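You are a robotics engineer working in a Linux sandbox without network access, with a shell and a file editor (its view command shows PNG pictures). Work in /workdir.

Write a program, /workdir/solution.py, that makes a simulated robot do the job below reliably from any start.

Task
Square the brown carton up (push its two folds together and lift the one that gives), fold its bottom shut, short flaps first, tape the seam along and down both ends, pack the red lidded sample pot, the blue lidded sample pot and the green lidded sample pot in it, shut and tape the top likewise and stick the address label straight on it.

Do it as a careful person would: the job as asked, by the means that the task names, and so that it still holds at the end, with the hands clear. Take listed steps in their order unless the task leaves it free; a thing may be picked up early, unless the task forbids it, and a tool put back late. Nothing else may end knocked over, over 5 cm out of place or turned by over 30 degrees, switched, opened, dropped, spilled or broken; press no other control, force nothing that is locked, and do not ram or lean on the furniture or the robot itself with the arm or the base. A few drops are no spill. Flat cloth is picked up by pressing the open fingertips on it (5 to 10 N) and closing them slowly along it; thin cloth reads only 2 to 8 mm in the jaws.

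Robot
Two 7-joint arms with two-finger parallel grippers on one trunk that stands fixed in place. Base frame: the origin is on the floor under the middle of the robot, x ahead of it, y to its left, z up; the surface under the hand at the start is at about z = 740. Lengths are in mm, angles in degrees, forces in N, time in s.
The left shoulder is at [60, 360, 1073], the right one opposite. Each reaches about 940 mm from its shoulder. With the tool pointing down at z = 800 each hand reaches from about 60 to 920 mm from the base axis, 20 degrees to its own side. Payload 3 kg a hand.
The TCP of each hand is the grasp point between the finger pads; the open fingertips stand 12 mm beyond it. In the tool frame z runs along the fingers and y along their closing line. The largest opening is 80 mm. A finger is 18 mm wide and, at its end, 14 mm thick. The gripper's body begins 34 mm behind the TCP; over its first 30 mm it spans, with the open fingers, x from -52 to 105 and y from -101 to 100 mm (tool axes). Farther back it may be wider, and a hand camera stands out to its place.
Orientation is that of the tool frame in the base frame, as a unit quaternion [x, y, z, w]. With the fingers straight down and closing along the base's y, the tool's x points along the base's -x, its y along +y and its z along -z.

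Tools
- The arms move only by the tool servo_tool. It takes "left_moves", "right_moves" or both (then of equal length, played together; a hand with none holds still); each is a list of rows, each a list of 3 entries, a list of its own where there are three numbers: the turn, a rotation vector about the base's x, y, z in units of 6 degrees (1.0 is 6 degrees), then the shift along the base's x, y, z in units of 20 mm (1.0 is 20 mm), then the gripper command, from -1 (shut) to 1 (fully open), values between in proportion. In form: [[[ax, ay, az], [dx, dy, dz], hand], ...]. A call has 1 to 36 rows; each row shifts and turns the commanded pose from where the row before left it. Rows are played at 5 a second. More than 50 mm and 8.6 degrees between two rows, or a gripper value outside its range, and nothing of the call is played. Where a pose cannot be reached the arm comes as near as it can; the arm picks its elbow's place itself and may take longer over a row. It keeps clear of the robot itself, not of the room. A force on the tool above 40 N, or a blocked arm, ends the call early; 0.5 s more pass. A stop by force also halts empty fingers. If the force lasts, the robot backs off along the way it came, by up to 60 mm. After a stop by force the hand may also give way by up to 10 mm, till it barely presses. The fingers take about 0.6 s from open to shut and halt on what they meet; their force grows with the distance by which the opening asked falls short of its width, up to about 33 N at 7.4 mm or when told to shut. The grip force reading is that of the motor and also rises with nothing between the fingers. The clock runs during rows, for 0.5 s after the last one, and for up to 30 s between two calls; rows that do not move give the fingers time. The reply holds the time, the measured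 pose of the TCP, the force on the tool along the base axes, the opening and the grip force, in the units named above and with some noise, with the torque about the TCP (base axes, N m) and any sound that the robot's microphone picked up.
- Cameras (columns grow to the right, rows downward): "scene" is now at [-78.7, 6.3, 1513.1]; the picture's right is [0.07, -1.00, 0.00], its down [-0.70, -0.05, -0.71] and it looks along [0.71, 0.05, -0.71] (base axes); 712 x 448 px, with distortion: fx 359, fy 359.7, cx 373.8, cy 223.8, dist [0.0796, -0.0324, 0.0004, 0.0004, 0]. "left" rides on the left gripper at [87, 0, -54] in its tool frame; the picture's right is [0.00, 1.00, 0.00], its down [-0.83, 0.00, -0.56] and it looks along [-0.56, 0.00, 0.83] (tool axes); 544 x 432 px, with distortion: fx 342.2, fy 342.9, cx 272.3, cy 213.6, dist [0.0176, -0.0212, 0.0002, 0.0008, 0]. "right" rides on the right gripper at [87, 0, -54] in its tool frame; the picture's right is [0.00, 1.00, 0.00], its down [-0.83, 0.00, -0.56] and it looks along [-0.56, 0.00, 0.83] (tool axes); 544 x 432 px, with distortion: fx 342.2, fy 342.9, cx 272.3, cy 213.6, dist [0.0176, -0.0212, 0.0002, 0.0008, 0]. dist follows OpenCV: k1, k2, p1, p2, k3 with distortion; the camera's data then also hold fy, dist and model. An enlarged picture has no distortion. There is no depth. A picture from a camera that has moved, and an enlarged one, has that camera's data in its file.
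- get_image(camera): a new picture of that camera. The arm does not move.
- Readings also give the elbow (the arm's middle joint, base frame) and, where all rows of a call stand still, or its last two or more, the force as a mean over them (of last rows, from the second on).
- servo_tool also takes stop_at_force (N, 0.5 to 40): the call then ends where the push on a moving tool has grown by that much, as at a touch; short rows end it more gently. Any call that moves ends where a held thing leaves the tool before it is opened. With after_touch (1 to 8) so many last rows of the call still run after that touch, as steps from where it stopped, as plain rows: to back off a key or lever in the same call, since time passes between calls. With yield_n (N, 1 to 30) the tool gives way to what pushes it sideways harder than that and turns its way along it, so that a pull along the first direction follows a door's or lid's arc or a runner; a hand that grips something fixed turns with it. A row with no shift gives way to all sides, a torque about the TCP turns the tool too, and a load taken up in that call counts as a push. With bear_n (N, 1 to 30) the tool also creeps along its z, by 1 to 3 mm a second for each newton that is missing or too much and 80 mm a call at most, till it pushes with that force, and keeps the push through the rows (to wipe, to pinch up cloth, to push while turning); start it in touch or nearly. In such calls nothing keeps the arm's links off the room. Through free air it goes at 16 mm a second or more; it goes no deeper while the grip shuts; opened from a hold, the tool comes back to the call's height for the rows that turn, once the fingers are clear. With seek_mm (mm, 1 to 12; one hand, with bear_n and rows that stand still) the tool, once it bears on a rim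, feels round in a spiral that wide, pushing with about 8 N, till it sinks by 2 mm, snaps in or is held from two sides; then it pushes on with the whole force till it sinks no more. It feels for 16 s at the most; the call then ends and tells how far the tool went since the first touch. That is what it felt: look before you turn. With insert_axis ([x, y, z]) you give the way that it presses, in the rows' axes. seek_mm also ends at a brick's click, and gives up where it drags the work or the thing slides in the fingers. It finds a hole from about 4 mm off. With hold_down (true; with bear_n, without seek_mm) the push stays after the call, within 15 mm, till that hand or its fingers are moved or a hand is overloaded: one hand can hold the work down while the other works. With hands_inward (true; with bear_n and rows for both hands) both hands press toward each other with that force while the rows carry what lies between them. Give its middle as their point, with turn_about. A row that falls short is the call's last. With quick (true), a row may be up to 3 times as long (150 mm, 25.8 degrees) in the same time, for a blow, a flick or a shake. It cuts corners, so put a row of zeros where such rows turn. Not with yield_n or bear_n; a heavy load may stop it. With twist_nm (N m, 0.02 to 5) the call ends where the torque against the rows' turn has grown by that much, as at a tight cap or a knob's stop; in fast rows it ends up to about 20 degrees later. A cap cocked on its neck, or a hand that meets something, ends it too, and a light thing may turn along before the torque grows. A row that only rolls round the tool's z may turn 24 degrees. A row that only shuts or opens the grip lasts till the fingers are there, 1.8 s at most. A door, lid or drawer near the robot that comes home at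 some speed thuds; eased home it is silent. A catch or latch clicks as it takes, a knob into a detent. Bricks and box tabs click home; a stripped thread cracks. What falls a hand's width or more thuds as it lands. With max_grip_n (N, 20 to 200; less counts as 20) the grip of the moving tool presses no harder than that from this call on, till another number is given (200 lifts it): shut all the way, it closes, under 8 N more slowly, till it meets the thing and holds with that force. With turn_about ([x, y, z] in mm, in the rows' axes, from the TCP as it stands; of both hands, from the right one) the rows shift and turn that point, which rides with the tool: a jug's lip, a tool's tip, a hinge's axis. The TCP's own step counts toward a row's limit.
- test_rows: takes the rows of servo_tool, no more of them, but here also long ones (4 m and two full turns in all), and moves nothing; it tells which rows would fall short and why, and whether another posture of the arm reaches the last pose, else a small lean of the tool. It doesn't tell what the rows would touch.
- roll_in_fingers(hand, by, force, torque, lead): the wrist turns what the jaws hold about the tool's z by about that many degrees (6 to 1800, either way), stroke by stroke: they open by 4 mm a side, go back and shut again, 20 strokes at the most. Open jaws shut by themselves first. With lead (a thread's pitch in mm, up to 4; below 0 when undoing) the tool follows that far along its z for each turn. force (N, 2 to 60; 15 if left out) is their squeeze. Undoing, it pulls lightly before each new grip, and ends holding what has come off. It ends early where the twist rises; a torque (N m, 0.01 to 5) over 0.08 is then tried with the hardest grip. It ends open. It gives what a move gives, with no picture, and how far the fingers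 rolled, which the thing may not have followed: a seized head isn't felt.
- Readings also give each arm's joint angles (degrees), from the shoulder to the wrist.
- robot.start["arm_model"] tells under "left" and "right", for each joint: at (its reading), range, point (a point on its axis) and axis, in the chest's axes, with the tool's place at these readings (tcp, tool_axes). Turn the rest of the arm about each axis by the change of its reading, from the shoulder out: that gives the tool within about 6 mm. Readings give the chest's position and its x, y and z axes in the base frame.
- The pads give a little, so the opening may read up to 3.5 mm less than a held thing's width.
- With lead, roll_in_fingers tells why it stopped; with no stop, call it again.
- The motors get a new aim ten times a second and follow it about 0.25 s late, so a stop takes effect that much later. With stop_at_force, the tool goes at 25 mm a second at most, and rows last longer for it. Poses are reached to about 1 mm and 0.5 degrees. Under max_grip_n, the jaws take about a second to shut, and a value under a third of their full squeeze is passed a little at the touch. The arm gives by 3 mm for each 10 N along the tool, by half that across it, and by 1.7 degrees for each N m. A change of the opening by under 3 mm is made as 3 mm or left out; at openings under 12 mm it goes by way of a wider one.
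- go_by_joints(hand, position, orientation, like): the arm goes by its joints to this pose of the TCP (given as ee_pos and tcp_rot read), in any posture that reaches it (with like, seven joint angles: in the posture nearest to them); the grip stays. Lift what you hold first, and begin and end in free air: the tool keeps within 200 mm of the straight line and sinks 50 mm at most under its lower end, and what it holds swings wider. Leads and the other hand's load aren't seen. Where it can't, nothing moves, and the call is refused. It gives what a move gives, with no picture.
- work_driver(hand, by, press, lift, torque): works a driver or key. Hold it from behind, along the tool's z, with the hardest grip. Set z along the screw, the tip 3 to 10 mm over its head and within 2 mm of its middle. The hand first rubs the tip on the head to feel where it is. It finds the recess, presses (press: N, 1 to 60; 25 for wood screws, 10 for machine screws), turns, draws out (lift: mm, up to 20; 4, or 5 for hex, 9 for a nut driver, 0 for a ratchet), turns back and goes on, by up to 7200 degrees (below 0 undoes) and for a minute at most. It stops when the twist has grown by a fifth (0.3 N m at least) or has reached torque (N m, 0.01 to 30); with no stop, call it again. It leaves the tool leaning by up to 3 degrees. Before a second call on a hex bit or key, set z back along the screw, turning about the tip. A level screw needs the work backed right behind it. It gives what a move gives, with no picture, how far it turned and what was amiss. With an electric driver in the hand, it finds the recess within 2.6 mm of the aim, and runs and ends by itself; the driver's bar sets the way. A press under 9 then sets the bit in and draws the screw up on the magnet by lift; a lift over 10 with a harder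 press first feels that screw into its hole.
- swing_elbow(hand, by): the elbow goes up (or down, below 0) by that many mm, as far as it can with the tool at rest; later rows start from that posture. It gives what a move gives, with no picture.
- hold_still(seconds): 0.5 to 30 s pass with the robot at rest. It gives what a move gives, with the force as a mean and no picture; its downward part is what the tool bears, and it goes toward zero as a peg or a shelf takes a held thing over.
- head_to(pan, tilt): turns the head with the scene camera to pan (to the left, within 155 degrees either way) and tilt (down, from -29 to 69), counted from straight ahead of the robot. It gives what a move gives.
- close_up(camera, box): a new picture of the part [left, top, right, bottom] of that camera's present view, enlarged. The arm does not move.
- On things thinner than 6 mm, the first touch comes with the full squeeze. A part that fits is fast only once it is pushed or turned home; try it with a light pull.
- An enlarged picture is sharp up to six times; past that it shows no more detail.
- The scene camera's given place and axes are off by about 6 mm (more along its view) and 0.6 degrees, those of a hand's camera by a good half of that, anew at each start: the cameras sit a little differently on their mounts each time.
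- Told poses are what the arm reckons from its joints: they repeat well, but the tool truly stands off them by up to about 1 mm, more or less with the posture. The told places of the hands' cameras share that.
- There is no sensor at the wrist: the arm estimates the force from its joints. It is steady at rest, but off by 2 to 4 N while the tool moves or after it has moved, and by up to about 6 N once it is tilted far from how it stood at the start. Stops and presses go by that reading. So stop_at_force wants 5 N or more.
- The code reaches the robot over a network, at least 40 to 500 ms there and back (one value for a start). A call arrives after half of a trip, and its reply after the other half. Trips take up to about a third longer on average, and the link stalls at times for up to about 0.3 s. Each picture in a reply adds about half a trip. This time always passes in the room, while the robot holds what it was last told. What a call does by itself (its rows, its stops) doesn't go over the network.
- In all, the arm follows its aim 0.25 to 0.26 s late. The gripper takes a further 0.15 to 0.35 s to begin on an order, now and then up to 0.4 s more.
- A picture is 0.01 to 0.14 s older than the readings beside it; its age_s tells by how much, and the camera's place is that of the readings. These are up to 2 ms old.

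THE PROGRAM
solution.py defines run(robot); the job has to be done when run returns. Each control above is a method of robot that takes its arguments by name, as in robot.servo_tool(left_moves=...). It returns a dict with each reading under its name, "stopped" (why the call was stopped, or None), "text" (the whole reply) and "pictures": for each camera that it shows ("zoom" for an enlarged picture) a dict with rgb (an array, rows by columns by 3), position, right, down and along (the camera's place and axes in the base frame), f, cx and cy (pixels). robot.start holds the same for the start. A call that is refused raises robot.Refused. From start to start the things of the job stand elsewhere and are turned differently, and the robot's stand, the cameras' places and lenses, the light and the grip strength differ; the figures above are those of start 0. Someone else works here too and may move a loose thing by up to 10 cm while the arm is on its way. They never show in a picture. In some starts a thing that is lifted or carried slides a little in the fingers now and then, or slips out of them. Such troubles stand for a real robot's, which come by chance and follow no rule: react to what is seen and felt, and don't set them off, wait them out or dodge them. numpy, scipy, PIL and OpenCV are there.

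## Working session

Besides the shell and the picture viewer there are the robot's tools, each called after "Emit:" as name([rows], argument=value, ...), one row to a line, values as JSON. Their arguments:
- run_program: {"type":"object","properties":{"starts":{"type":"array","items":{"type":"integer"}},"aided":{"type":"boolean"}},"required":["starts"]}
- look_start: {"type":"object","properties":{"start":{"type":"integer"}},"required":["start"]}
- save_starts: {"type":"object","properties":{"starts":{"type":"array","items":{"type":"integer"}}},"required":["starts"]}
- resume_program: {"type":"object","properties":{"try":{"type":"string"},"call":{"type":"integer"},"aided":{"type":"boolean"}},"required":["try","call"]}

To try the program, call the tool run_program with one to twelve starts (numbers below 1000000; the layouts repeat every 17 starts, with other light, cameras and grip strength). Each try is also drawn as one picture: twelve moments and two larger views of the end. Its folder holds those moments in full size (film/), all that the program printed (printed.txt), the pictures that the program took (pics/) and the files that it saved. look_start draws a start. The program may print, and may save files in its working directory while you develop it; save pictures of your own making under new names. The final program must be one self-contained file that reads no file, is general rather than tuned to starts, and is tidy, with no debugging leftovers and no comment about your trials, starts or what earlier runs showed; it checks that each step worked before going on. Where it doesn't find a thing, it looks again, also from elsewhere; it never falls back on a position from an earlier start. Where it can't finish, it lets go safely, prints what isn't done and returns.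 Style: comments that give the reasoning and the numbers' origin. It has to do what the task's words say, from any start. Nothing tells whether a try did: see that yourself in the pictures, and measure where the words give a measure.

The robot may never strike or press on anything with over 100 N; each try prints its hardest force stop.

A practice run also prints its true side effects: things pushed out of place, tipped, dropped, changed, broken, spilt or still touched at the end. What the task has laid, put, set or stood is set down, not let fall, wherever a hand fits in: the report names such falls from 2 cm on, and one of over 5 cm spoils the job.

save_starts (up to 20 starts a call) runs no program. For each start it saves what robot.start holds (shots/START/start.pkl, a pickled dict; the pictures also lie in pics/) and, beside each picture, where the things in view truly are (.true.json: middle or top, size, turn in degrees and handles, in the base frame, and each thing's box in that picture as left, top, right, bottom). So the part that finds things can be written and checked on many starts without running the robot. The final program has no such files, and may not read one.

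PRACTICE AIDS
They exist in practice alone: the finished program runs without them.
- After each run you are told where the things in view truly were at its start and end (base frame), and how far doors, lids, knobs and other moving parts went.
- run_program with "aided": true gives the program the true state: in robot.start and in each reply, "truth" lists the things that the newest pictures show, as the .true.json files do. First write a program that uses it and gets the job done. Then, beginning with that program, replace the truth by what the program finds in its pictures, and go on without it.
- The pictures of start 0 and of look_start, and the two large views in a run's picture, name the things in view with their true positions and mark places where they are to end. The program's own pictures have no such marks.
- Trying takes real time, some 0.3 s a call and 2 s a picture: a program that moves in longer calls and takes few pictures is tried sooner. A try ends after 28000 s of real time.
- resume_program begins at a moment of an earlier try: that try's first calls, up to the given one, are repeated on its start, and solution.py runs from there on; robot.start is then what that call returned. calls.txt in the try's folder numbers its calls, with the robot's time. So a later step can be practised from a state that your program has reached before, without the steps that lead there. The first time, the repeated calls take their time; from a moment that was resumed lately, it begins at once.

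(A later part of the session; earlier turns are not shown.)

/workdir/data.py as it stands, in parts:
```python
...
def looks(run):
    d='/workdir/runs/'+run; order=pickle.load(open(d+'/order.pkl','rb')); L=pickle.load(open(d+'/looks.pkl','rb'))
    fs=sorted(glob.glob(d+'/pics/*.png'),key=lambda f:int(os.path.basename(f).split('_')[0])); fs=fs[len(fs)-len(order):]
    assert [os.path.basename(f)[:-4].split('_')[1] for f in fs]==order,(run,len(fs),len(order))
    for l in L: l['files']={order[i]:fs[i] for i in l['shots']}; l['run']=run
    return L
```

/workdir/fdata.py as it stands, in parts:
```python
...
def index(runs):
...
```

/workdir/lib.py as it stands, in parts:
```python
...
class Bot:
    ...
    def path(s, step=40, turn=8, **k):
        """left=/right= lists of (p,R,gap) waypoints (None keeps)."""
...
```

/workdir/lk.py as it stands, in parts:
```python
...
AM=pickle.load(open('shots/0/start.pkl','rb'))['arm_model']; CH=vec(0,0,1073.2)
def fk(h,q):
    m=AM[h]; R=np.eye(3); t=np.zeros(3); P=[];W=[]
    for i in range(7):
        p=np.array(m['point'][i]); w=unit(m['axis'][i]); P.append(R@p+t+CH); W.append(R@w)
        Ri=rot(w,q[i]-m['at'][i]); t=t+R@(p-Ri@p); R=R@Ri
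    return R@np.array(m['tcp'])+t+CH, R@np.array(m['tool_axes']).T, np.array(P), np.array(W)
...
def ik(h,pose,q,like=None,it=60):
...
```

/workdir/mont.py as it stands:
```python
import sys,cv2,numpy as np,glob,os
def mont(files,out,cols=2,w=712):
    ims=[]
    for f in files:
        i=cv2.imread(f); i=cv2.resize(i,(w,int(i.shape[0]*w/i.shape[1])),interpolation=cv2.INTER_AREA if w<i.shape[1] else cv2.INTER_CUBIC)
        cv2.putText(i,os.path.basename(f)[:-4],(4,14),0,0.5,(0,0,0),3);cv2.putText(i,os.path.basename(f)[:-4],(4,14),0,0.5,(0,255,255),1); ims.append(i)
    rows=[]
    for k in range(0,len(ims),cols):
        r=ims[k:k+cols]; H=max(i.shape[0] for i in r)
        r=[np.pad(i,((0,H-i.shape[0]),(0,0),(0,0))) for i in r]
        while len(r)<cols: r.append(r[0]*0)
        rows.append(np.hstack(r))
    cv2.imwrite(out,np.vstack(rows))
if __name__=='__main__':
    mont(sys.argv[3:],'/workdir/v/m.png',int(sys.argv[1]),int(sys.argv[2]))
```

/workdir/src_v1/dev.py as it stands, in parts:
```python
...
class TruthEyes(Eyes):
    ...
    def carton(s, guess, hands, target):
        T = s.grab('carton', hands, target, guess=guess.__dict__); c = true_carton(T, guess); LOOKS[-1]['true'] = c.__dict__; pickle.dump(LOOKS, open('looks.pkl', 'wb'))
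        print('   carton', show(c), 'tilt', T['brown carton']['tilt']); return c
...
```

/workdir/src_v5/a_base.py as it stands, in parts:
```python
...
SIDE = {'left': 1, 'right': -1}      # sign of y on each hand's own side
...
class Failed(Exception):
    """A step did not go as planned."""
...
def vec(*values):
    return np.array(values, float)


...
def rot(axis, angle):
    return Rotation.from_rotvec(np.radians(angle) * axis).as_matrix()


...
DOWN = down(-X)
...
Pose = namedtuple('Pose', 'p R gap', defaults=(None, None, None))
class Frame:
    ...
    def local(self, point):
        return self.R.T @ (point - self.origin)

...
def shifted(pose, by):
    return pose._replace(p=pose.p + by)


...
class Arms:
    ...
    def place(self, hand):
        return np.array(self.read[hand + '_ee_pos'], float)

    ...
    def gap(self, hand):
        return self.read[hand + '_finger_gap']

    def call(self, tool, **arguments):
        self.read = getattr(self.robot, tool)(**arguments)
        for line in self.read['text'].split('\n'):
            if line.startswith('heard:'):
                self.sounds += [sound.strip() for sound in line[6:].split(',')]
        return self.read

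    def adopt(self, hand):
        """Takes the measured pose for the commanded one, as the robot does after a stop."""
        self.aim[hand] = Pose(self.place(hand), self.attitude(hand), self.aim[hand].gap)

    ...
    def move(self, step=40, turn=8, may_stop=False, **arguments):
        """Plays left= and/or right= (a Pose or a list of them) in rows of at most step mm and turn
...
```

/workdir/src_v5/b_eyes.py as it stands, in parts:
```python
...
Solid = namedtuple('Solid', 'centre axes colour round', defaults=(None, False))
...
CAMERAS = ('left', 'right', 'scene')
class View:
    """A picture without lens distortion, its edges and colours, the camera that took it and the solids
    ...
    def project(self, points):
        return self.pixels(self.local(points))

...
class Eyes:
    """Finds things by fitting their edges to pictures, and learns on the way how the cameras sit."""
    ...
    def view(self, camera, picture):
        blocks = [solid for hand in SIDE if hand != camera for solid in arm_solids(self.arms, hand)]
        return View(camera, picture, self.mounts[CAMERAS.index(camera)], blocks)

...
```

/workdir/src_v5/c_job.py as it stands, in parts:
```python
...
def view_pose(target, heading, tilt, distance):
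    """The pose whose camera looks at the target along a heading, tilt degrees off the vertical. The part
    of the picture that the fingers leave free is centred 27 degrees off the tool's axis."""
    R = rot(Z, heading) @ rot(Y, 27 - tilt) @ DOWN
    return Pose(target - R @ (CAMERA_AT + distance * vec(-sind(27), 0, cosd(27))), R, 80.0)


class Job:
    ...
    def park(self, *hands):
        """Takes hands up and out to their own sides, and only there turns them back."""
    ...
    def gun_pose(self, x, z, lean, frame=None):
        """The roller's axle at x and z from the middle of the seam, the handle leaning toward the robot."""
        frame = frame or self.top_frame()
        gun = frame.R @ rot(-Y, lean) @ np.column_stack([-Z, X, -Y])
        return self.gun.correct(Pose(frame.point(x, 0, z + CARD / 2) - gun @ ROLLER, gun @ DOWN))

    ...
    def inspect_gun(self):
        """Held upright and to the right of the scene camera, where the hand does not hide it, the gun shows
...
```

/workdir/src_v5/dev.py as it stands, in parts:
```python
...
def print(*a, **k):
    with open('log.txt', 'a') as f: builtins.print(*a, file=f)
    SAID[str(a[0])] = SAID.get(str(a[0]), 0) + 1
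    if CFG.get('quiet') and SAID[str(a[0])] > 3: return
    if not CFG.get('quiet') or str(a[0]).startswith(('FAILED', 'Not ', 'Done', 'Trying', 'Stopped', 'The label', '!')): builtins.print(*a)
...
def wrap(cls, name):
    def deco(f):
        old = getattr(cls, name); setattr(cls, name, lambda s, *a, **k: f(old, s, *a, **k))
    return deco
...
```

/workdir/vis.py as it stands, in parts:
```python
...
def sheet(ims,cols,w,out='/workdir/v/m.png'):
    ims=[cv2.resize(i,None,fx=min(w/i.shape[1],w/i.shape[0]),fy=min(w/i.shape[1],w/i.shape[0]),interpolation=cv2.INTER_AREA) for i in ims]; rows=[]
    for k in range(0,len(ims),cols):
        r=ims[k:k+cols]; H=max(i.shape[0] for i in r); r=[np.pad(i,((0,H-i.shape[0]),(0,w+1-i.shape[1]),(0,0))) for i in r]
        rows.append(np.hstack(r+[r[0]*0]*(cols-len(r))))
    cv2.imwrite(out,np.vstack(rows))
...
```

View /workdir/v/m.png

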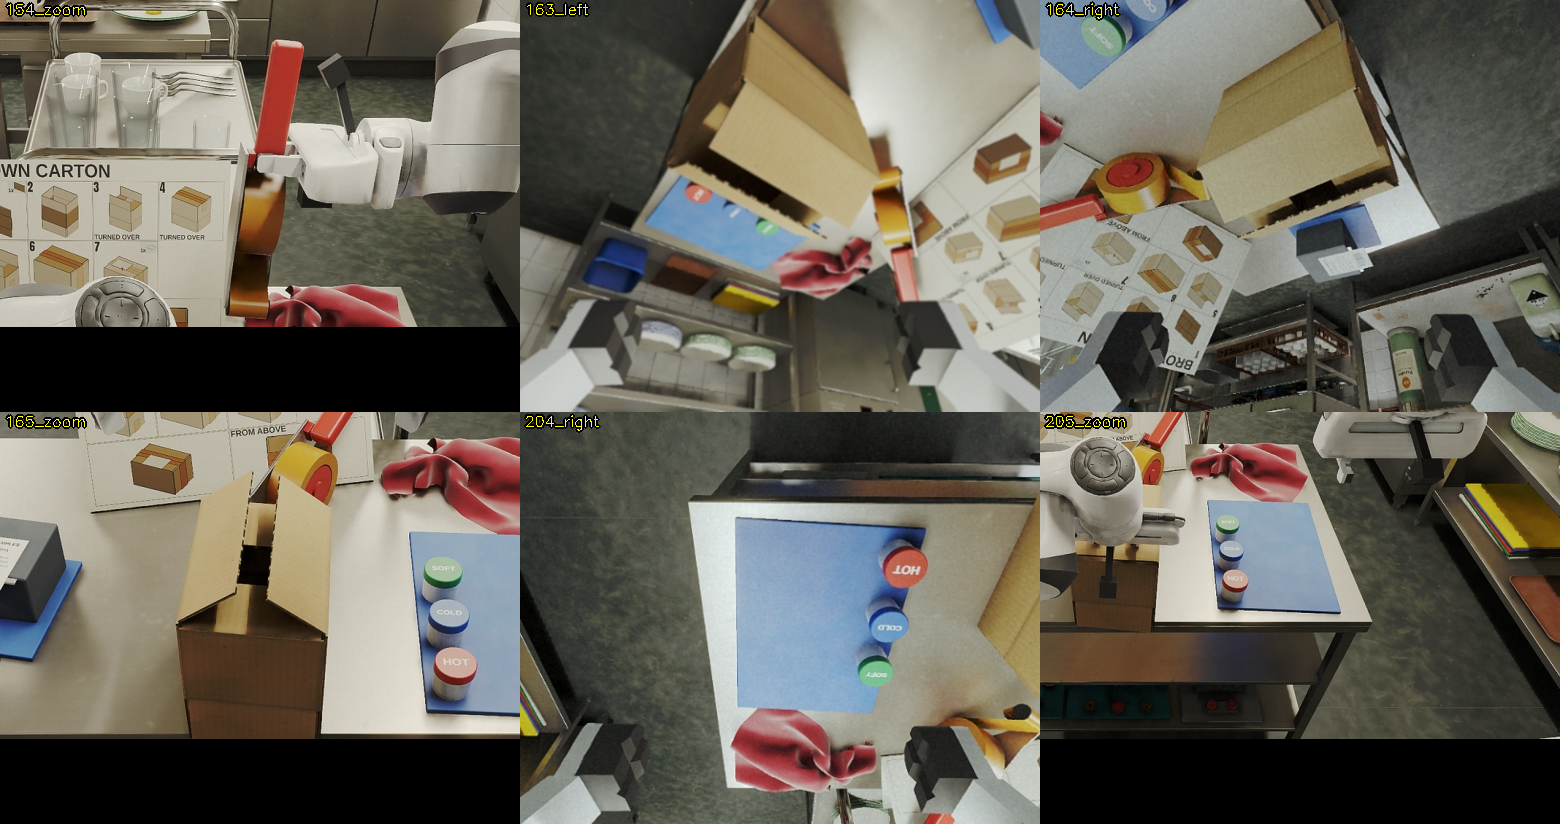

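```bash
cd /workdir; python3 - <<'E'
from mont import mont
import glob,os
def trip(run,after):
    P=sorted(glob.glob(f'runs/{run}/pics/*.png'))
    for i in range(2,len(P)):
        if 'zoom' in P[i] and 'right' in P[i-1] and 'left' in P[i-2] and int(os.path.basename(P[i])[:3])>after: return P[i-2:i+1]
mont(trip('125_start74',155)+trip('118_start30',155),'v/m.png',3,520)
E
grep -n "" runs/100_start18/log.txt | sed -n '30,50p' | cut -c1-260
```

```text
30:   still tape gun [ 604.5 -357.6 -5.8] err [1.5 0.4 0.2] q 0.81 d 2.1
31:    gun lifted [-1.7 -0.1 -0.2] y -0 21.9 FL [ 0.2 -1.8 15. ] [598.0, -68.0, 866.0]
32:    gun aside [-2.2 -0.2  0.6] y -0 21.9 FL [-0.1 -2.1 15.4] [598.0, -68.0, 866.0]
33:   in hand held [-3.1 -1.5 1.1] q 0.57
34:    roller moved 1.9
35:    gun mid [-2.5 -0.   0.3] y 0 21.9 FL [-1.4 -1.5 16.8] [598.0, -69.0, 866.0]
36:   heard 140 ('lay_strip', 1475)  snap
37:! STOP 141 ('inspect_gun', 1427) stopped in row 12 (right hand): the held thing left the tool; the comm [605.4, 55.9, 938.8] [-2.3, -2.5, 3.7] [0.4, -0.18, 0.34] [36.0, 20.9, -16.0, 116.8, 70.6, 51.4, -121.2] [225.1, 267.9, 1340.1] [772.6, -129.4, 1131.0] [
38:!   heard 141 ('inspect_gun', 1427)  thud
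39:Trying again: stopped in row 12 (right hand): the held thing left the tool; the commanded pose is now the measured one.
40:   look attempt flaps [603.7 2.6 -1.6 86.8 90. 90. 90. 90. ] err [-1.8 -0.9 0.4 -0.7 -1.5 -1.4 -0.3 -0.2] q 0.37
41:   look hold_seam flaps [603.5 3. -1.8 87.1 90. 90. 90. 90. ] err [-2. -0. -0.1 -0.2 -1.5 -1.4 -0.3 -0.3] q 0.37
42:!  look hold_seam flaps [603.5 2.1 -1.2 87. 90. 90. 70.3 90. ] err [ -2. -0.1 0.8 -0.6 -1.5 -1.4 -20. -0.3] <<< q 0.42
43:! not found approach tape gun [ 572. -407.2 -20.1] q 0.03 best 0.08
44:! not found seek tape gun [ 622.4 -215.2 -17.6] q 0.10 best 0.20
45:! not found seek tape gun [ 774.6 -460.7 25.6] q 0.11 best 0.25
46:! not found seek tape gun [ 774.5 -194.4 7.8] q 0.32 best 0.50
47:Trying again: the tape gun is not to be seen.
48:   look attempt flaps [602.8 3.2 -1.6 86.9 90. 90. 90. 90. ] err [-1.9 -0.3 0.3 -0.7 -1.5 -1.4 -0.4 -0.3] q 0.38
49:   look hold_seam flaps [602.8 3.6 -1.9 87.1 90. 90. 90. 90. ] err [-1.9 0.1 0.1 -0.4 -1.4 -1.3 -0.3 -0.3] q 0.37
50:!  look hold_seam flaps [602.5 2. -1.1 86.8 90. 90. 70.4 90. ] err [ -2. -0.1 1.1 -0.9 -1.4 -1.3 -19.9 -0.4] <<< q 0.41
```

View /workdir/v/m.png

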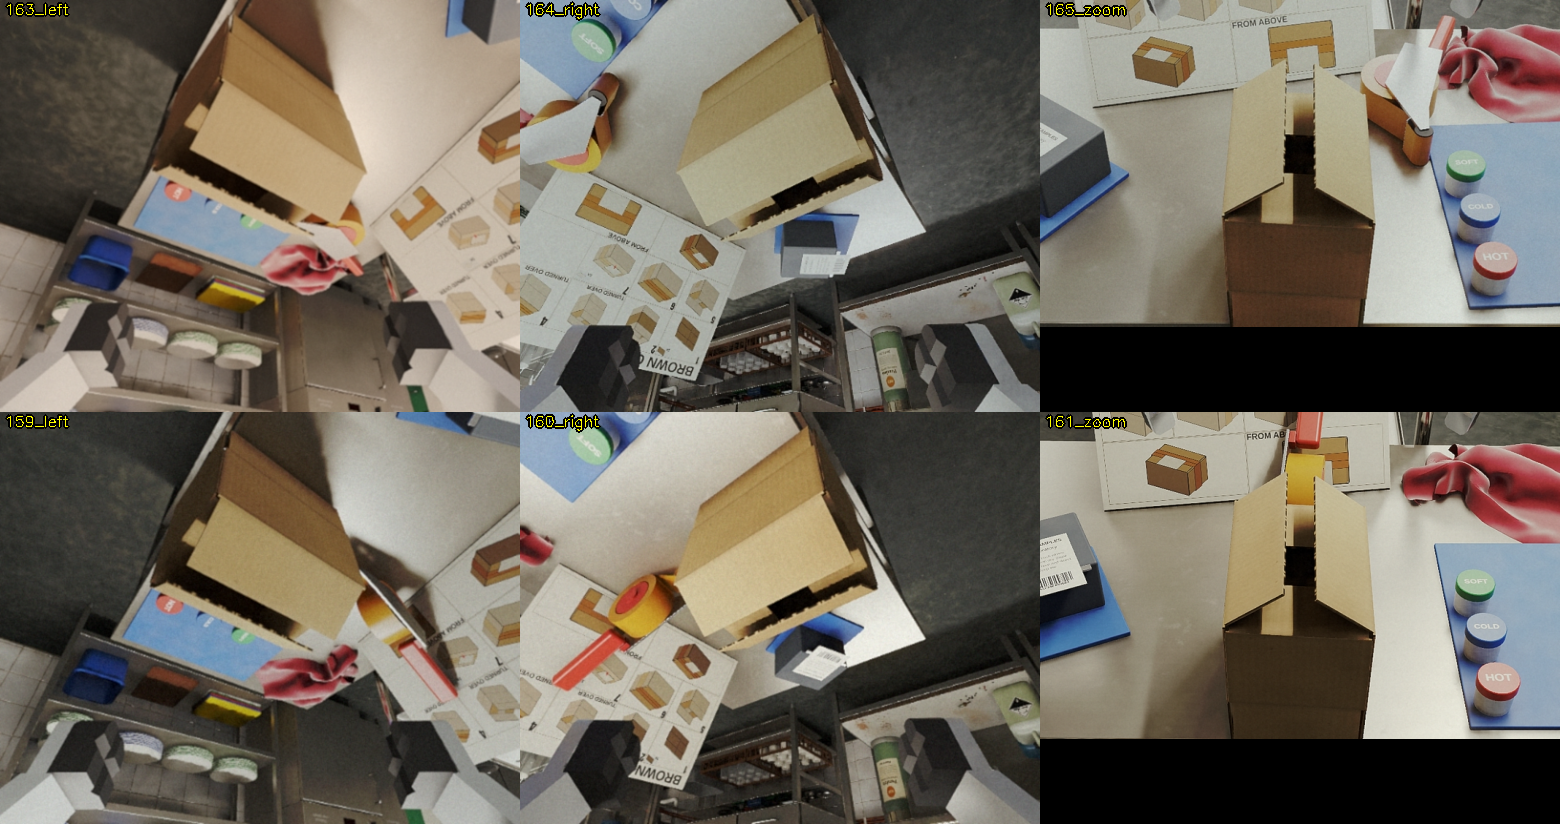

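```bash
cd /workdir; for d in runs/11[0-9]_* runs/12[0-2]_*; do [ -f $d/state05.pkl ] && echo -n "${d#runs/} "; done; echo; python3 - <<'E'
import pickle,glob
L=pickle.load(open('runs/133_start36/looks.pkl','rb'))
print(L[0].keys()); 
for l in L:
    if 'red tape gun' in l['T']: print(l['T']['red tape gun']); break
for d in sorted(glob.glob('runs/118_*')):
    s=pickle.load(open(d+'/state05.pkl','rb')); print(d, s['n'], {k:round(v) for k,v in s['job']['station'][2].items()})
E
cat lk.py | head -40; cat vis.py | head -60
```

```text
110_start18 110_start27 110_start29 110_start30 110_start32 110_start33 117_start32 117_start34 117_start35 117_start36 117_start39 117_start41 118_start18 118_start29 118_start30 118_start36 118_start37 118_start38 
dict_keys(['kind', 'who', 'n', 'stage', 'read', 'shots', 'T', 'mounts', 'known', 'carton', 'expected'])
{'name': 'red tape gun', 'centre': [694.0, -349.0, 777.0], 'size': [307.0, 125.0, 58.0], 'yaw': -4.0, 'tilt': 0, 'foot_top_z': [748.0, 806.0], 'handles': [[599.0, -361.0, 777.0]]}
runs/118_start18 89 {'x': 605, 'y': 8, 'yaw': -4}
runs/118_start29 88 {'x': 605, 'y': -6, 'yaw': -2}
runs/118_start30 89 {'x': 605, 'y': -19, 'yaw': -1}
runs/118_start36 89 {'x': 605, 'y': 4, 'yaw': -3}
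runs/118_start37 88 {'x': 605, 'y': -29, 'yaw': 0}
runs/118_start38 89 {'x': 605, 'y': 89, 'yaw': -12}
import pickle,numpy as np
exec(open('src/a_base.py').read())
np.set_printoptions(precision=0,suppress=True,linewidth=200)
AM=pickle.load(open('shots/0/start.pkl','rb'))['arm_model']; CH=vec(0,0,1073.2)
def fk(h,q):
    m=AM[h]; R=np.eye(3); t=np.zeros(3); P=[];W=[]
    for i in range(7):
        p=np.array(m['point'][i]); w=unit(m['axis'][i]); P.append(R@p+t+CH); W.append(R@w)
        Ri=rot(w,q[i]-m['at'][i]); t=t+R@(p-Ri@p); R=R@Ri
    return R@np.array(m['tcp'])+t+CH, R@np.array(m['tool_axes']).T, np.array(P), np.array(W)
lo,hi=np.array(AM['left']['range']).T
def ik(h,pose,q,like=None,it=60):
    q=np.array(q,float)
    for k in range(it):
        pp,RR,P,W=fk(h,q); e=np.r_[(pose.p-pp)/300,np.radians(turn_of(pose.R@RR.T))]
        J=np.vstack([np.cross(W,pp-P).T/300,W.T]); Ji=J.T@np.linalg.inv(J@J.T+1e-5*np.eye(6))
        g=np.radians(like-q)*.5 if like is not None and k<it-8 else np.zeros(7)
        dq=Ji@e+(np.eye(7)-Ji@J)@g; m=np.abs(dq).max(); q=q+np.degrees(dq)*min(1,.2/max(m,1e-9))
        if m<1e-4: break
    pp,RR,P,_=fk(h,q)
    return q,np.linalg.norm(pose.p-pp),P[3]
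def pinch(frame,x,y,z,pitch,cam=1): return frame.tips((x-37,y,z),rot(Y,pitch-90)@down(cam*Y),0)
LAY=[(678,265,11),(689,310,7),(712,337,-11),(633,302,3),(690,437,1),(649,270,17),(723,316,-38),(698,365,18),(691,291,35),(684,302,2),(757,294,-7),(675,279,12),(728,318,-21),(715,286,24),(706,328,10),(646,283,-4),(684,306,-10)]
def family(pose):
    """all elbow angles, wrist branch j6>0"""
    out=[]; q=vec(0,10,0,130,0,50,0)
    for j1,j2,j3 in ((-85,75,75),(-70,45,65),(-45,25,40),(0,15,0),(45,25,-40),(70,45,-65),(85,75,-75),(90,95,-90)):
        best=None
        for j5 in (-130,0,130):
            like=vec(j1,j2,j3,130,j5,40,0)
            w=vec(j1,j2,j3,130,j5,40,0)
            q=w.copy()
            for k in range(6):
                l=q.copy(); l[:3]=like[:3]; q,e,el=ik('left',pose,q,l,20)
            if e<1 and q[5]>0: best=q; break
        if best is not None: best[4]=nearest(best[4],0,360); best[6]=nearest(best[6],-45,360); out.append((best,el))
    return out
if __name__=='__main__':
  for name,pose in [(l,pinch(Frame((l[0],l[1],823),l[2]),0,0,11,32)) for l in (LAY[15],LAY[6],LAY[8],LAY[4])]+[('lay',pinch(Frame((605,-25,855),0),1,30,19,45))]:
    print(name)
from data import *
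exec(open('/workdir/src/a_base.py').read()+open('/workdir/src/b_eyes.py').read())
np.set_printoptions(precision=1, suppress=True, linewidth=200)
def views(E,l,cams=('left','right','zoom')):
    E.arms=Arms.__new__(Arms); E.arms.read=l['read']; o=[]
    for c in cams:
        if c in l['files']:
            p=loadpic(l['files'][c]); v=E.view('scene' if c=='zoom' else c,p); v.rgb=cv2.cvtColor(v.lab,cv2.COLOR_Lab2RGB); v.rgb=np.uint8(v.rgb*255); o.append(v)
    return o
def tcarton(t):
    if 'flaps' not in t: return Carton(**t)
    f=(90,)*4 if t['rests_on']=='end' else t['flaps']
    return Carton(t['x'],t['y'],t['yaw'],t['rests_on'],t['shear'],*f)
def tthings(T):
    o={}
    if 'sample board' in T: b=T['sample board']; o['board']=Board(*b['centre'][:2],b['yaw']+90)
    if 'address label' in T: b=T['address label']; o['label']=Feeder(*b['centre'][:2],b['yaw']+90)
    if 'red tape gun' in T: b=T['red tape gun']; o['gun']=Gun(*b['handles'][0][:2],b['yaw'])
    for c in('red','blue','green'):
        if c+' lidded sample pot' in T: o[c]=Pot(*T[c+' lidded sample pot']['centre'][:2],0,c)
    return o
def draw(v,things,k=2,crop=True,sp=2.5):
    im=cv2.resize(v.rgb[...,::-1],None,fx=k,fy=k,interpolation=cv2.INTER_CUBIC); al=[]
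    S=sum([t.solids() for t in things],[])
    for t in things:
        s=t.solids(); p,w=Marks(s,sp).on(s); p=p[v.shows(p,S)]; px=v.project(p); px=px[v.inside(px)]; al.append(px)
        for u in (px+.5)*k-.5: cv2.circle(im,(int(u[0]*8),int(u[1]*8)),5,(255,0,255),-1,cv2.LINE_AA,3)
    al=np.concatenate(al)
    if crop and len(al): a=np.maximum(al.min(0)-12,0).astype(int)*k; b=(al.max(0)+12).astype(int)*k; im=im[a[1]:b[1],a[0]:b[0]]
    return im
def sheet(ims,cols,w,out='/workdir/v/m.png'):
    ims=[cv2.resize(i,None,fx=min(w/i.shape[1],w/i.shape[0]),fy=min(w/i.shape[1],w/i.shape[0]),interpolation=cv2.INTER_AREA) for i in ims]; rows=[]
    for k in range(0,len(ims),cols):
        r=ims[k:k+cols]; H=max(i.shape[0] for i in r); r=[np.pad(i,((0,H-i.shape[0]),(0,w+1-i.shape[1]),(0,0))) for i in r]
        rows.append(np.hstack(r+[r[0]*0]*(cols-len(r))))
    cv2.imwrite(out,np.vstack(rows))
def sc(c): return ' '.join('%.1f'%getattr(c,n) for n in c.freedoms)
```

```bash
cd /workdir; cp exp.py exp_old.py; cat > exp.py <<'E'
# Lets the gun slide out on purpose, to practise fetching it.
FELL = [0]
def slip(s):
    a = s.arms; FELL[0] += 1; s.fell_at = a.place('right')
    a.call('servo_tool', right_moves=[[[0, 0, 0], [0, 0, 0], CFG.get('open', 25) / 40 - 1]] * 6)
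    a.call('servo_tool', right_moves=[[[0, 0, 0], [0, 0, 0], -1]] * 4); a.adopt('right')
    print('! let fall', s.fell_at, a.gap('right'), a.sounds)
    raise Failed('let fall')
@wrap(Job, 'lay_strip')
def _(old, s, *a):
    if CFG.get('fall') == 1 and FELL[0] < CFG.get('times', 1):
        s.arms.move(right=[s.gun_pose(126, 30, -5), shifted(s.gun_pose(126, -42, -5), vec(0, CFG.get('dy', 0), 0))], step=20, turn=4); slip(s)
    o = old(s, *a)
    if CFG.get('fall') == 2 and FELL[0] < CFG.get('times', 1):
        s.strip_laid = o; s.inspect_gun(); slip(s)
    return o
@wrap(Job, 'seal')
def _(old, s):
    if FELL[0] and CFG.get('collect'):
        t, out = vec(*s.fell_at[:2], 830), []
        for heading, tilt in ((55, 40), (95, 38), (25, 25)):
            s.arms.move(**{h: view_pose(t, -heading * SIDE[h], tilt, 400) for h in (SIDE if heading > 30 else ['right'])}) if heading > 30 else (s.park('left'), s.arms.move(right=view_pose(t, heading, tilt, 400)))
            for h in SIDE if heading > 30 else ['right']:
                p = s.arms.robot.get_image(camera=h)['pictures'][h]; out.append((h, p, s.eyes.view(h, p).blocks))
        s.park()
        sc = s.eyes.scene; c, half = sc.project(t), 260 * sc.focal / sc.local(t)[2] * (1, 0.75)
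        p = s.arms.robot.close_up(camera='scene', box=np.clip([c - half, c + half], 0, sc.size).astype(int).ravel().tolist())['pictures']['zoom']; out.append(('scene', p, s.eyes.view('scene', p).blocks))
        pickle.dump(dict(pics=[(h, p, [tuple(b) for b in B]) for h, p, B in out], mounts=s.eyes.mounts, known=s.eyes.known, at=s.fell_at, carton=s.carton.__dict__, T=s.arms.robot.T), open('fallen.pkl', 'wb'))
        print('! gun', s.arms.robot.T.get('red tape gun')); raise KeyError('collected')
    return old(s)
E
./mk quiet exp=1 fall=1 collect=1 from 118:36 5
```

```text
resume 118_start36 call 89
```

Emit:
resume_program(try="118_start36", call=89, aided=true)

```text
start 36: the program ran to its end; ended at 301 s after 59 calls; force stops 0; side effects: none; picture: runs/135_start36/film.png
truly, at the start (base frame, mm): brown carton middle [674.0, 77.0, 742.0], turned -83.0 degrees; red lidded sample pot middle [582.0, -216.0, 770.0], turned -93.0 degrees; brown carton inside top [624.0, 71.0, 813.0], turned -83.0 degrees; blue lidded sample pot middle [662.0, -220.0, 770.0], turned -93.0 degrees; green lidded sample pot middle [741.0, -224.0, 770.0], turned -93.0 degrees; address label middle [712.0, 337.0, 823.0], turned -101.0 degrees; label feeder middle [745.0, 331.0, 785.0], turned -101.0 degrees; label board middle [729.0, 334.0, 744.0], turned -101.0 degrees; brown carton left wall middle [670.0, 107.0, 748.0], turned to 2.0 degrees (shut 90.0, open 0.0); brown carton left bottom flap middle [583.0, 97.0, 748.0], turned to 0.0 degrees (shut 90.0, open 0.0); brown carton left top flap middle [757.0, 118.0, 748.0], turned to 0.0 degrees (shut 90.0, open 0.0); brown carton front bottom flap middle [583.0, 66.0, 742.0], turned to 0.0 degrees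 (shut 90.0, open 0.0); brown carton front top flap middle [764.0, 88.0, 742.0], turned to 0.0 degrees (shut 90.0, open 0.0); brown carton back bottom flap middle [600.0, -73.0, 751.0], turned to 0.0 degrees (shut 90.0, open 0.0); brown carton back wall middle [690.0, -62.0, 751.0], turned to 178.0 degrees (shut 90.0, open 0.0); red tape gun middle [694.0, -347.0, 777.0], turned -3.0 degrees
truly, at the end (base frame, mm): brown carton middle [598.0, -65.0, 866.0], turned -3.0 degrees; red lidded sample pot middle [582.0, -216.0, 770.0], turned -93.0 degrees; brown carton inside top [602.0, 7.0, 916.0], turned -3.0 degrees; blue lidded sample pot middle [662.0, -220.0, 770.0], turned -93.0 degrees; green lidded sample pot middle [740.0, -225.0, 770.0], turned -93.0 degrees; address label middle [712.0, 337.0, 823.0], turned -101.0 degrees; brown carton front bottom flap middle [600.0, -36.0, 943.0], turned to 53.2 degrees (shut 90.0, open 0.0); label feeder middle [745.0, 331.0, 785.0], turned -101.0 degrees; brown carton back bottom flap middle [611.0, 50.0, 944.0], turned to 53.2 degrees (shut 90.0, open 0.0); sample board middle [703.0, -308.0, 744.0], turned -93.0 degrees; brown carton back wall middle [613.0, 78.0, 866.0], turned to 92.8 degrees (shut 90.0, open 0.0); brown carton left bottom flap middle [539.0, 9.0, 918.0], turned to 90.6 degrees (shut 90.0, open 0.0); label board middle [729.0, 334.0, 744.0], turned -101.0 degrees; brown carton right bottom flap middle [672.0, 5.0, 918.0], turned to 90.2 degrees (shut 90.0, open 0.0); brown carton front top flap middle [598.0, -65.0, 775.0], turned to -0.4 degrees (shut 90.0, open 0.0); brown carton left wall middle [504.0, 13.0, 866.0], turned to 87.2 degrees (shut 90.0, open 0.0)
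truly, parts that move: brown carton left wall turns from 90 (shut) to 0 (open) degrees: 2 at the start, 2 to 135 on the way, 87.2 at the end; brown carton left bottom flap turns from 90 (shut) to 0 (open) degrees: 0 at the start, 0 to 172 on the way, 90.6 at the end; brown carton left top flap turns from 90 (shut) to 0 (open) degrees: 0 at the start, 0 to 0 on the way, 0 at the end; brown carton front bottom flap turns from 90 (shut) to 0 (open) degrees: 0 at the start, -0.2 to 90.3 on the way, 53.2 at the end; brown carton front top flap turns from 90 (shut) to 0 (open) degrees: 0 at the start, -0.4 to 0.9 on the way, -0.4 at the end; brown carton back bottom flap turns from 90 (shut) to 0 (open) degrees: 0 at the start, 0 to 90.3 on the way, 53.2 at the end; brown carton back wall turns from 90 (shut) to 0 (open) degrees: 178 at the start, 45 to 178 on the way, 92.8 at the end; brown carton back top flap turns from 90 (shut) to 0 (open) degrees: 0 at the start, 0 to 2 on the way, 2 at the end
! let fall [ 779.7   -0.3 1051.5] 0.0 []
Trying again: let fall.
! gun {'name': 'red tape gun', 'centre': [922.0, -11.0, 819.0], 'size': [307.0, 125.0, 58.0], 'yaw': 167.0, 'tilt': 90, 'foot_top_z': [692.0, 945.0], 'handles': [[995.0, -27.0, 877.0]]}
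FAILED 5 Traceback (most recent call last):
  File "solution.py", line 865, in attempt
    return step()
  File "solution.py", line 1826, in <lambda>
    old = getattr(cls, name); setattr(cls, name, lambda s, *a, **k: f(old, s, *a, **k))
                                                                    ~^^^^^^^^^^^^^^^^^
  File "<string>", line 29, in _
KeyError: 'collected'
```

```bash
cd /workdir; cat > fg.py <<'E'
from vis import *
import pickle,glob,sys,time
def load(run):
    d=pickle.load(open(glob.glob(f'/workdir/runs/{run}_*/fallen.pkl')[0],'rb'))
    E=Eyes(None); E.mounts[:]=d['mounts']; E.known=d['known']; V=[]
    for h,p,B in d['pics']:
        v=View(h,p,E.mounts[CAMERAS.index(h)],[Solid(*b) for b in B]); v.rgb=np.uint8(cv2.cvtColor(v.lab,cv2.COLOR_Lab2RGB)*255); V.append(v)
    return E,V,d
if __name__=='__main__':
    ims=[]
    for r in sys.argv[1:]:
        E,V,d=load(r); ims+=[v.rgb[...,::-1] for v in V]
    sheet(ims,3,500)
E
python3 fg.py 135
```

```text
(no output)
```

View /workdir/v/m.png

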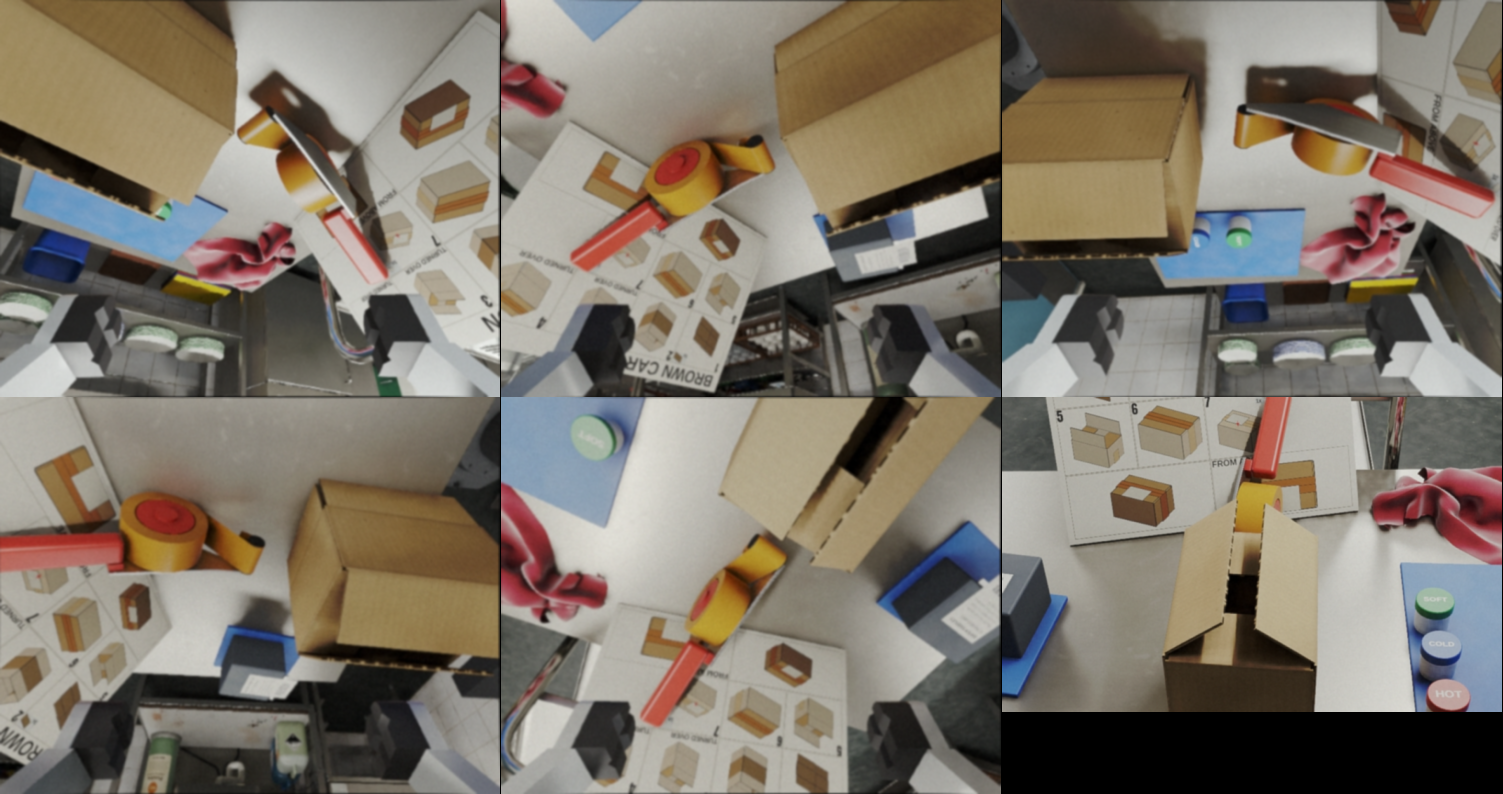

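```bash
cd /workdir; cat > /tmp/r.py <<'E'
import sys; sys.path.insert(0,'/workdir')
from lk import *
print(AM['right']['range'])
lo,hi=np.array(AM['right']['range']).T
for (x,y,yaw) in ((898,-5,167),(898,30,165),(898,-30,180),(880,-90,140),(920,0,180)):
  for tilt in (10,20,30,40):
    R=rot(Z,yaw)@rot(Y,tilt)@DOWN
    p=vec(x,y,794)-30*R[:,2]
    q,e,el=ik('right',Pose(p,R),vec(20,60,0,40,0,100,-150),vec(20,60,0,40,0,100,-150),100)
    P=fk('right',q)[2]
    print((x,y,yaw),tilt,R[:,2].round(2)*100,R[:,0]*100,q,'err %.0f'%e,'elbow',el,'j5',P[4],'j6',P[5],'j7',P[6])
E
python3 /tmp/r.py
```

```text
[[-164.0, 164.0], [-99.0, 99.0], [-164.0, 164.0], [6.0, 174.0], [-164.0, 164.0], [-33.0, 179.0], [-209.0, 119.0]]
(898, -5, 167) 10 [ 17.  -4. -98.] [ 96. -22.  17.] [  25.   85.   -5.   17.   -0.   70. -142.] err 76 elbow [ 354. -229. 1020.] j5 [ 710.  -63. 1022.] j6 [ 710.  -63. 1022.] j7 [806. -29. 928.]
(898, -5, 167) 20 [ 33.  -8. -94.] [ 92. -21.  34.] [  28.   84.  -10.   22.   -3.   59. -138.] err 47 elbow [ 352. -223. 1024.] j5 [704. -51. 999.] j6 [704. -51. 999.] j7 [812. -14. 920.]
(898, -5, 167) 30 [ 49. -11. -87.] [ 84. -19.  50.] [  34.   79.  -20.   38.   -1.   43. -133.] err 27 elbow [ 347. -204. 1059.] j5 [695. -44. 973.] j6 [695. -44. 973.] j7 [812.  -4. 910.]
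(898, -5, 167) 40 [ 63. -14. -77.] [ 75. -17.  64.] [  32.   89.  -23.   23.   -9.   42. -124.] err 8 elbow [ 346. -219. 1003.] j5 [690. -37. 945.] j6 [690. -37. 945.] j7 [810.  10. 895.]
(898, 30, 165) 10 [ 17.  -4. -98.] [ 95. -25.  17.] [  27.   85.   -5.   17.   -0.   71. -138.] err 92 elbow [ 350. -218. 1021.] j5 [ 699.  -40. 1024.] j6 [ 699.  -40. 1024.] j7 [793.  -3. 929.]
(898, 30, 165) 20 [ 33.  -9. -94.] [ 91. -24.  34.] [  30.   87.  -12.   17.   -1.   62. -134.] err 66 elbow [ 346. -214. 1012.] j5 [ 689.  -23. 1002.] j6 [ 689.  -23. 1002.] j7 [795.  16. 922.]
(898, 30, 165) 30 [ 48. -13. -87.] [ 84. -22.  50.] [  32.   89.  -19.   18.   -3.   54. -129.] err 45 elbow [ 343. -212. 1003.] j5 [680. -13. 977.] j6 [680. -13. 977.] j7 [794.  30. 911.]
(898, 30, 165) 40 [ 62. -17. -77.] [ 74. -20.  64.] [  37.   85.  -27.   29.   -6.   41. -120.] err 27 elbow [ 338. -196. 1025.] j5 [675.  -7. 951.] j6 [675.  -7. 951.] j7 [793.  41. 897.]
(898, -30, 180) 10 [ 17.  -0. -98.] [98. -0. 17.] [  23.   85.   -3.   17.   -1.   69. -157.] err 61 elbow [ 358. -238. 1018.] j5 [ 720.  -87. 1018.] j6 [ 720.  -87. 1018.] j7 [818. -51. 927.]
(898, -30, 180) 20 [ 34.  -0. -94.] [94. -0. 34.] [  25.   77.   -6.   35.   -3.   49. -154.] err 29 elbow [ 359. -230. 1062.] j5 [716. -81. 993.] j6 [716. -81. 993.] j7 [827. -42. 919.]
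(898, -30, 180) 30 [ 50.  -0. -87.] [87. -0. 50.] [  29.   79.  -14.   37.   -1.   37. -150.] err 6 elbow [ 355. -222. 1054.] j5 [708. -76. 962.] j6 [708. -76. 962.] j7 [828. -32. 907.]
(898, -30, 180) 40 [ 64.  -0. -77.] [77. -0. 64.] [  30.   75.  -15.   50.  -14.   21. -138.] err 0 elbow [ 353. -216. 1078.] j5 [696. -89. 934.] j6 [696. -89. 934.] j7 [814. -30. 894.]
(880, -90, 140) 10 [ 13. -11. -98.] [ 75. -63.  17.] [  22.   84.   -7.   19.   -1.   73. -119.] err 39 elbow [ 364. -250. 1025.] j5 [ 730. -109. 1023.] j6 [ 730. -109. 1023.] j7 [826. -87. 925.]
(880, -90, 140) 20 [ 26. -22. -94.] [ 72. -60.  34.] [  26.   82.  -16.   25.   -2.   64. -114.] err 21 elbow [ 361. -237. 1038.] j5 [ 722.  -86. 1006.] j6 [ 722.  -86. 1006.] j7 [827. -69. 917.]
(880, -90, 140) 30 [ 38. -32. -87.] [ 66. -56.  50.] [  30.   82.  -22.   29.   -7.   58. -108.] err 8 elbow [ 355. -224. 1040.] j5 [711. -66. 987.] j6 [711. -66. 987.] j7 [823. -51. 907.]
(880, -90, 140) 40 [ 49. -41. -77.] [ 59. -49.  64.] [ 33.  81. -23.  34. -19.  53. -98.] err 0 elbow [ 349. -211. 1046.] j5 [700. -53. 967.] j6 [700. -53. 967.] j7 [816. -36. 894.]
(920, 0, 180) 10 [ 17.  -0. -98.] [98. -0. 17.] [  24.   85.   -3.   17.   -0.   69. -156.] err 94 elbow [ 356. -232. 1020.] j5 [ 715.  -72. 1022.] j6 [ 715.  -72. 1022.] j7 [811. -35. 930.]
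(920, 0, 180) 20 [ 34.  -0. -94.] [94. -0. 34.] [  26.   87.   -7.   17.   -1.   58. -153.] err 62 elbow [ 353. -230. 1009.] j5 [708. -63. 997.] j6 [708. -63. 997.] j7 [818. -22. 923.]
(920, 0, 180) 30 [ 50.  -0. -87.] [87. -0. 50.] [  28.   85.  -13.   26.   -1.   43. -149.] err 35 elbow [ 353. -226. 1022.] j5 [706. -62. 967.] j6 [706. -62. 967.] j7 [825. -17. 912.]
(920, 0, 180) 40 [ 64.  -0. -77.] [77. -0. 64.] [  28.   91.  -17.   19.   -5.   35. -142.] err 19 elbow [ 349. -233.  988.] j5 [698. -62. 934.] j6 [698. -62. 934.] j7 [820.  -8. 897.]
```

```bash
cd /workdir; ./mk final; cmp solution.py solution_v5.py && echo restored; cat > endpics.py <<'E'
import sys,glob,re,os
from mont import mont
def go(runs,out='v/m.png'):
    files=[]
    for r in runs:
        P=sorted(glob.glob(f'runs/{r}/pics/*.png'))
        num=lambda i:int(os.path.basename(P[i])[:3])
        trip=[i for i in range(2,len(P)) if 'zoom' in P[i] and 'right' in P[i-1] and 'left' in P[i-2]]
        pairs=[i for i in trip if i-3 in trip and num(i)-num(i-3)<=6 and num(i)>170]     # a look followed by a check
        bot,packed,top=pairs[0],pairs[1],pairs[2]
        files+=[P[bot],P[packed-1],P[top-1],P[trip[-1]],P[trip[-1]-2]]
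    mont(files,out,5,330)
if __name__=='__main__': go(sys.argv[1:])
E
python3 endpics.py 134_start82 134_start83 134_start84 134_start85 134_start86 134_start88
```

```text
restored
```

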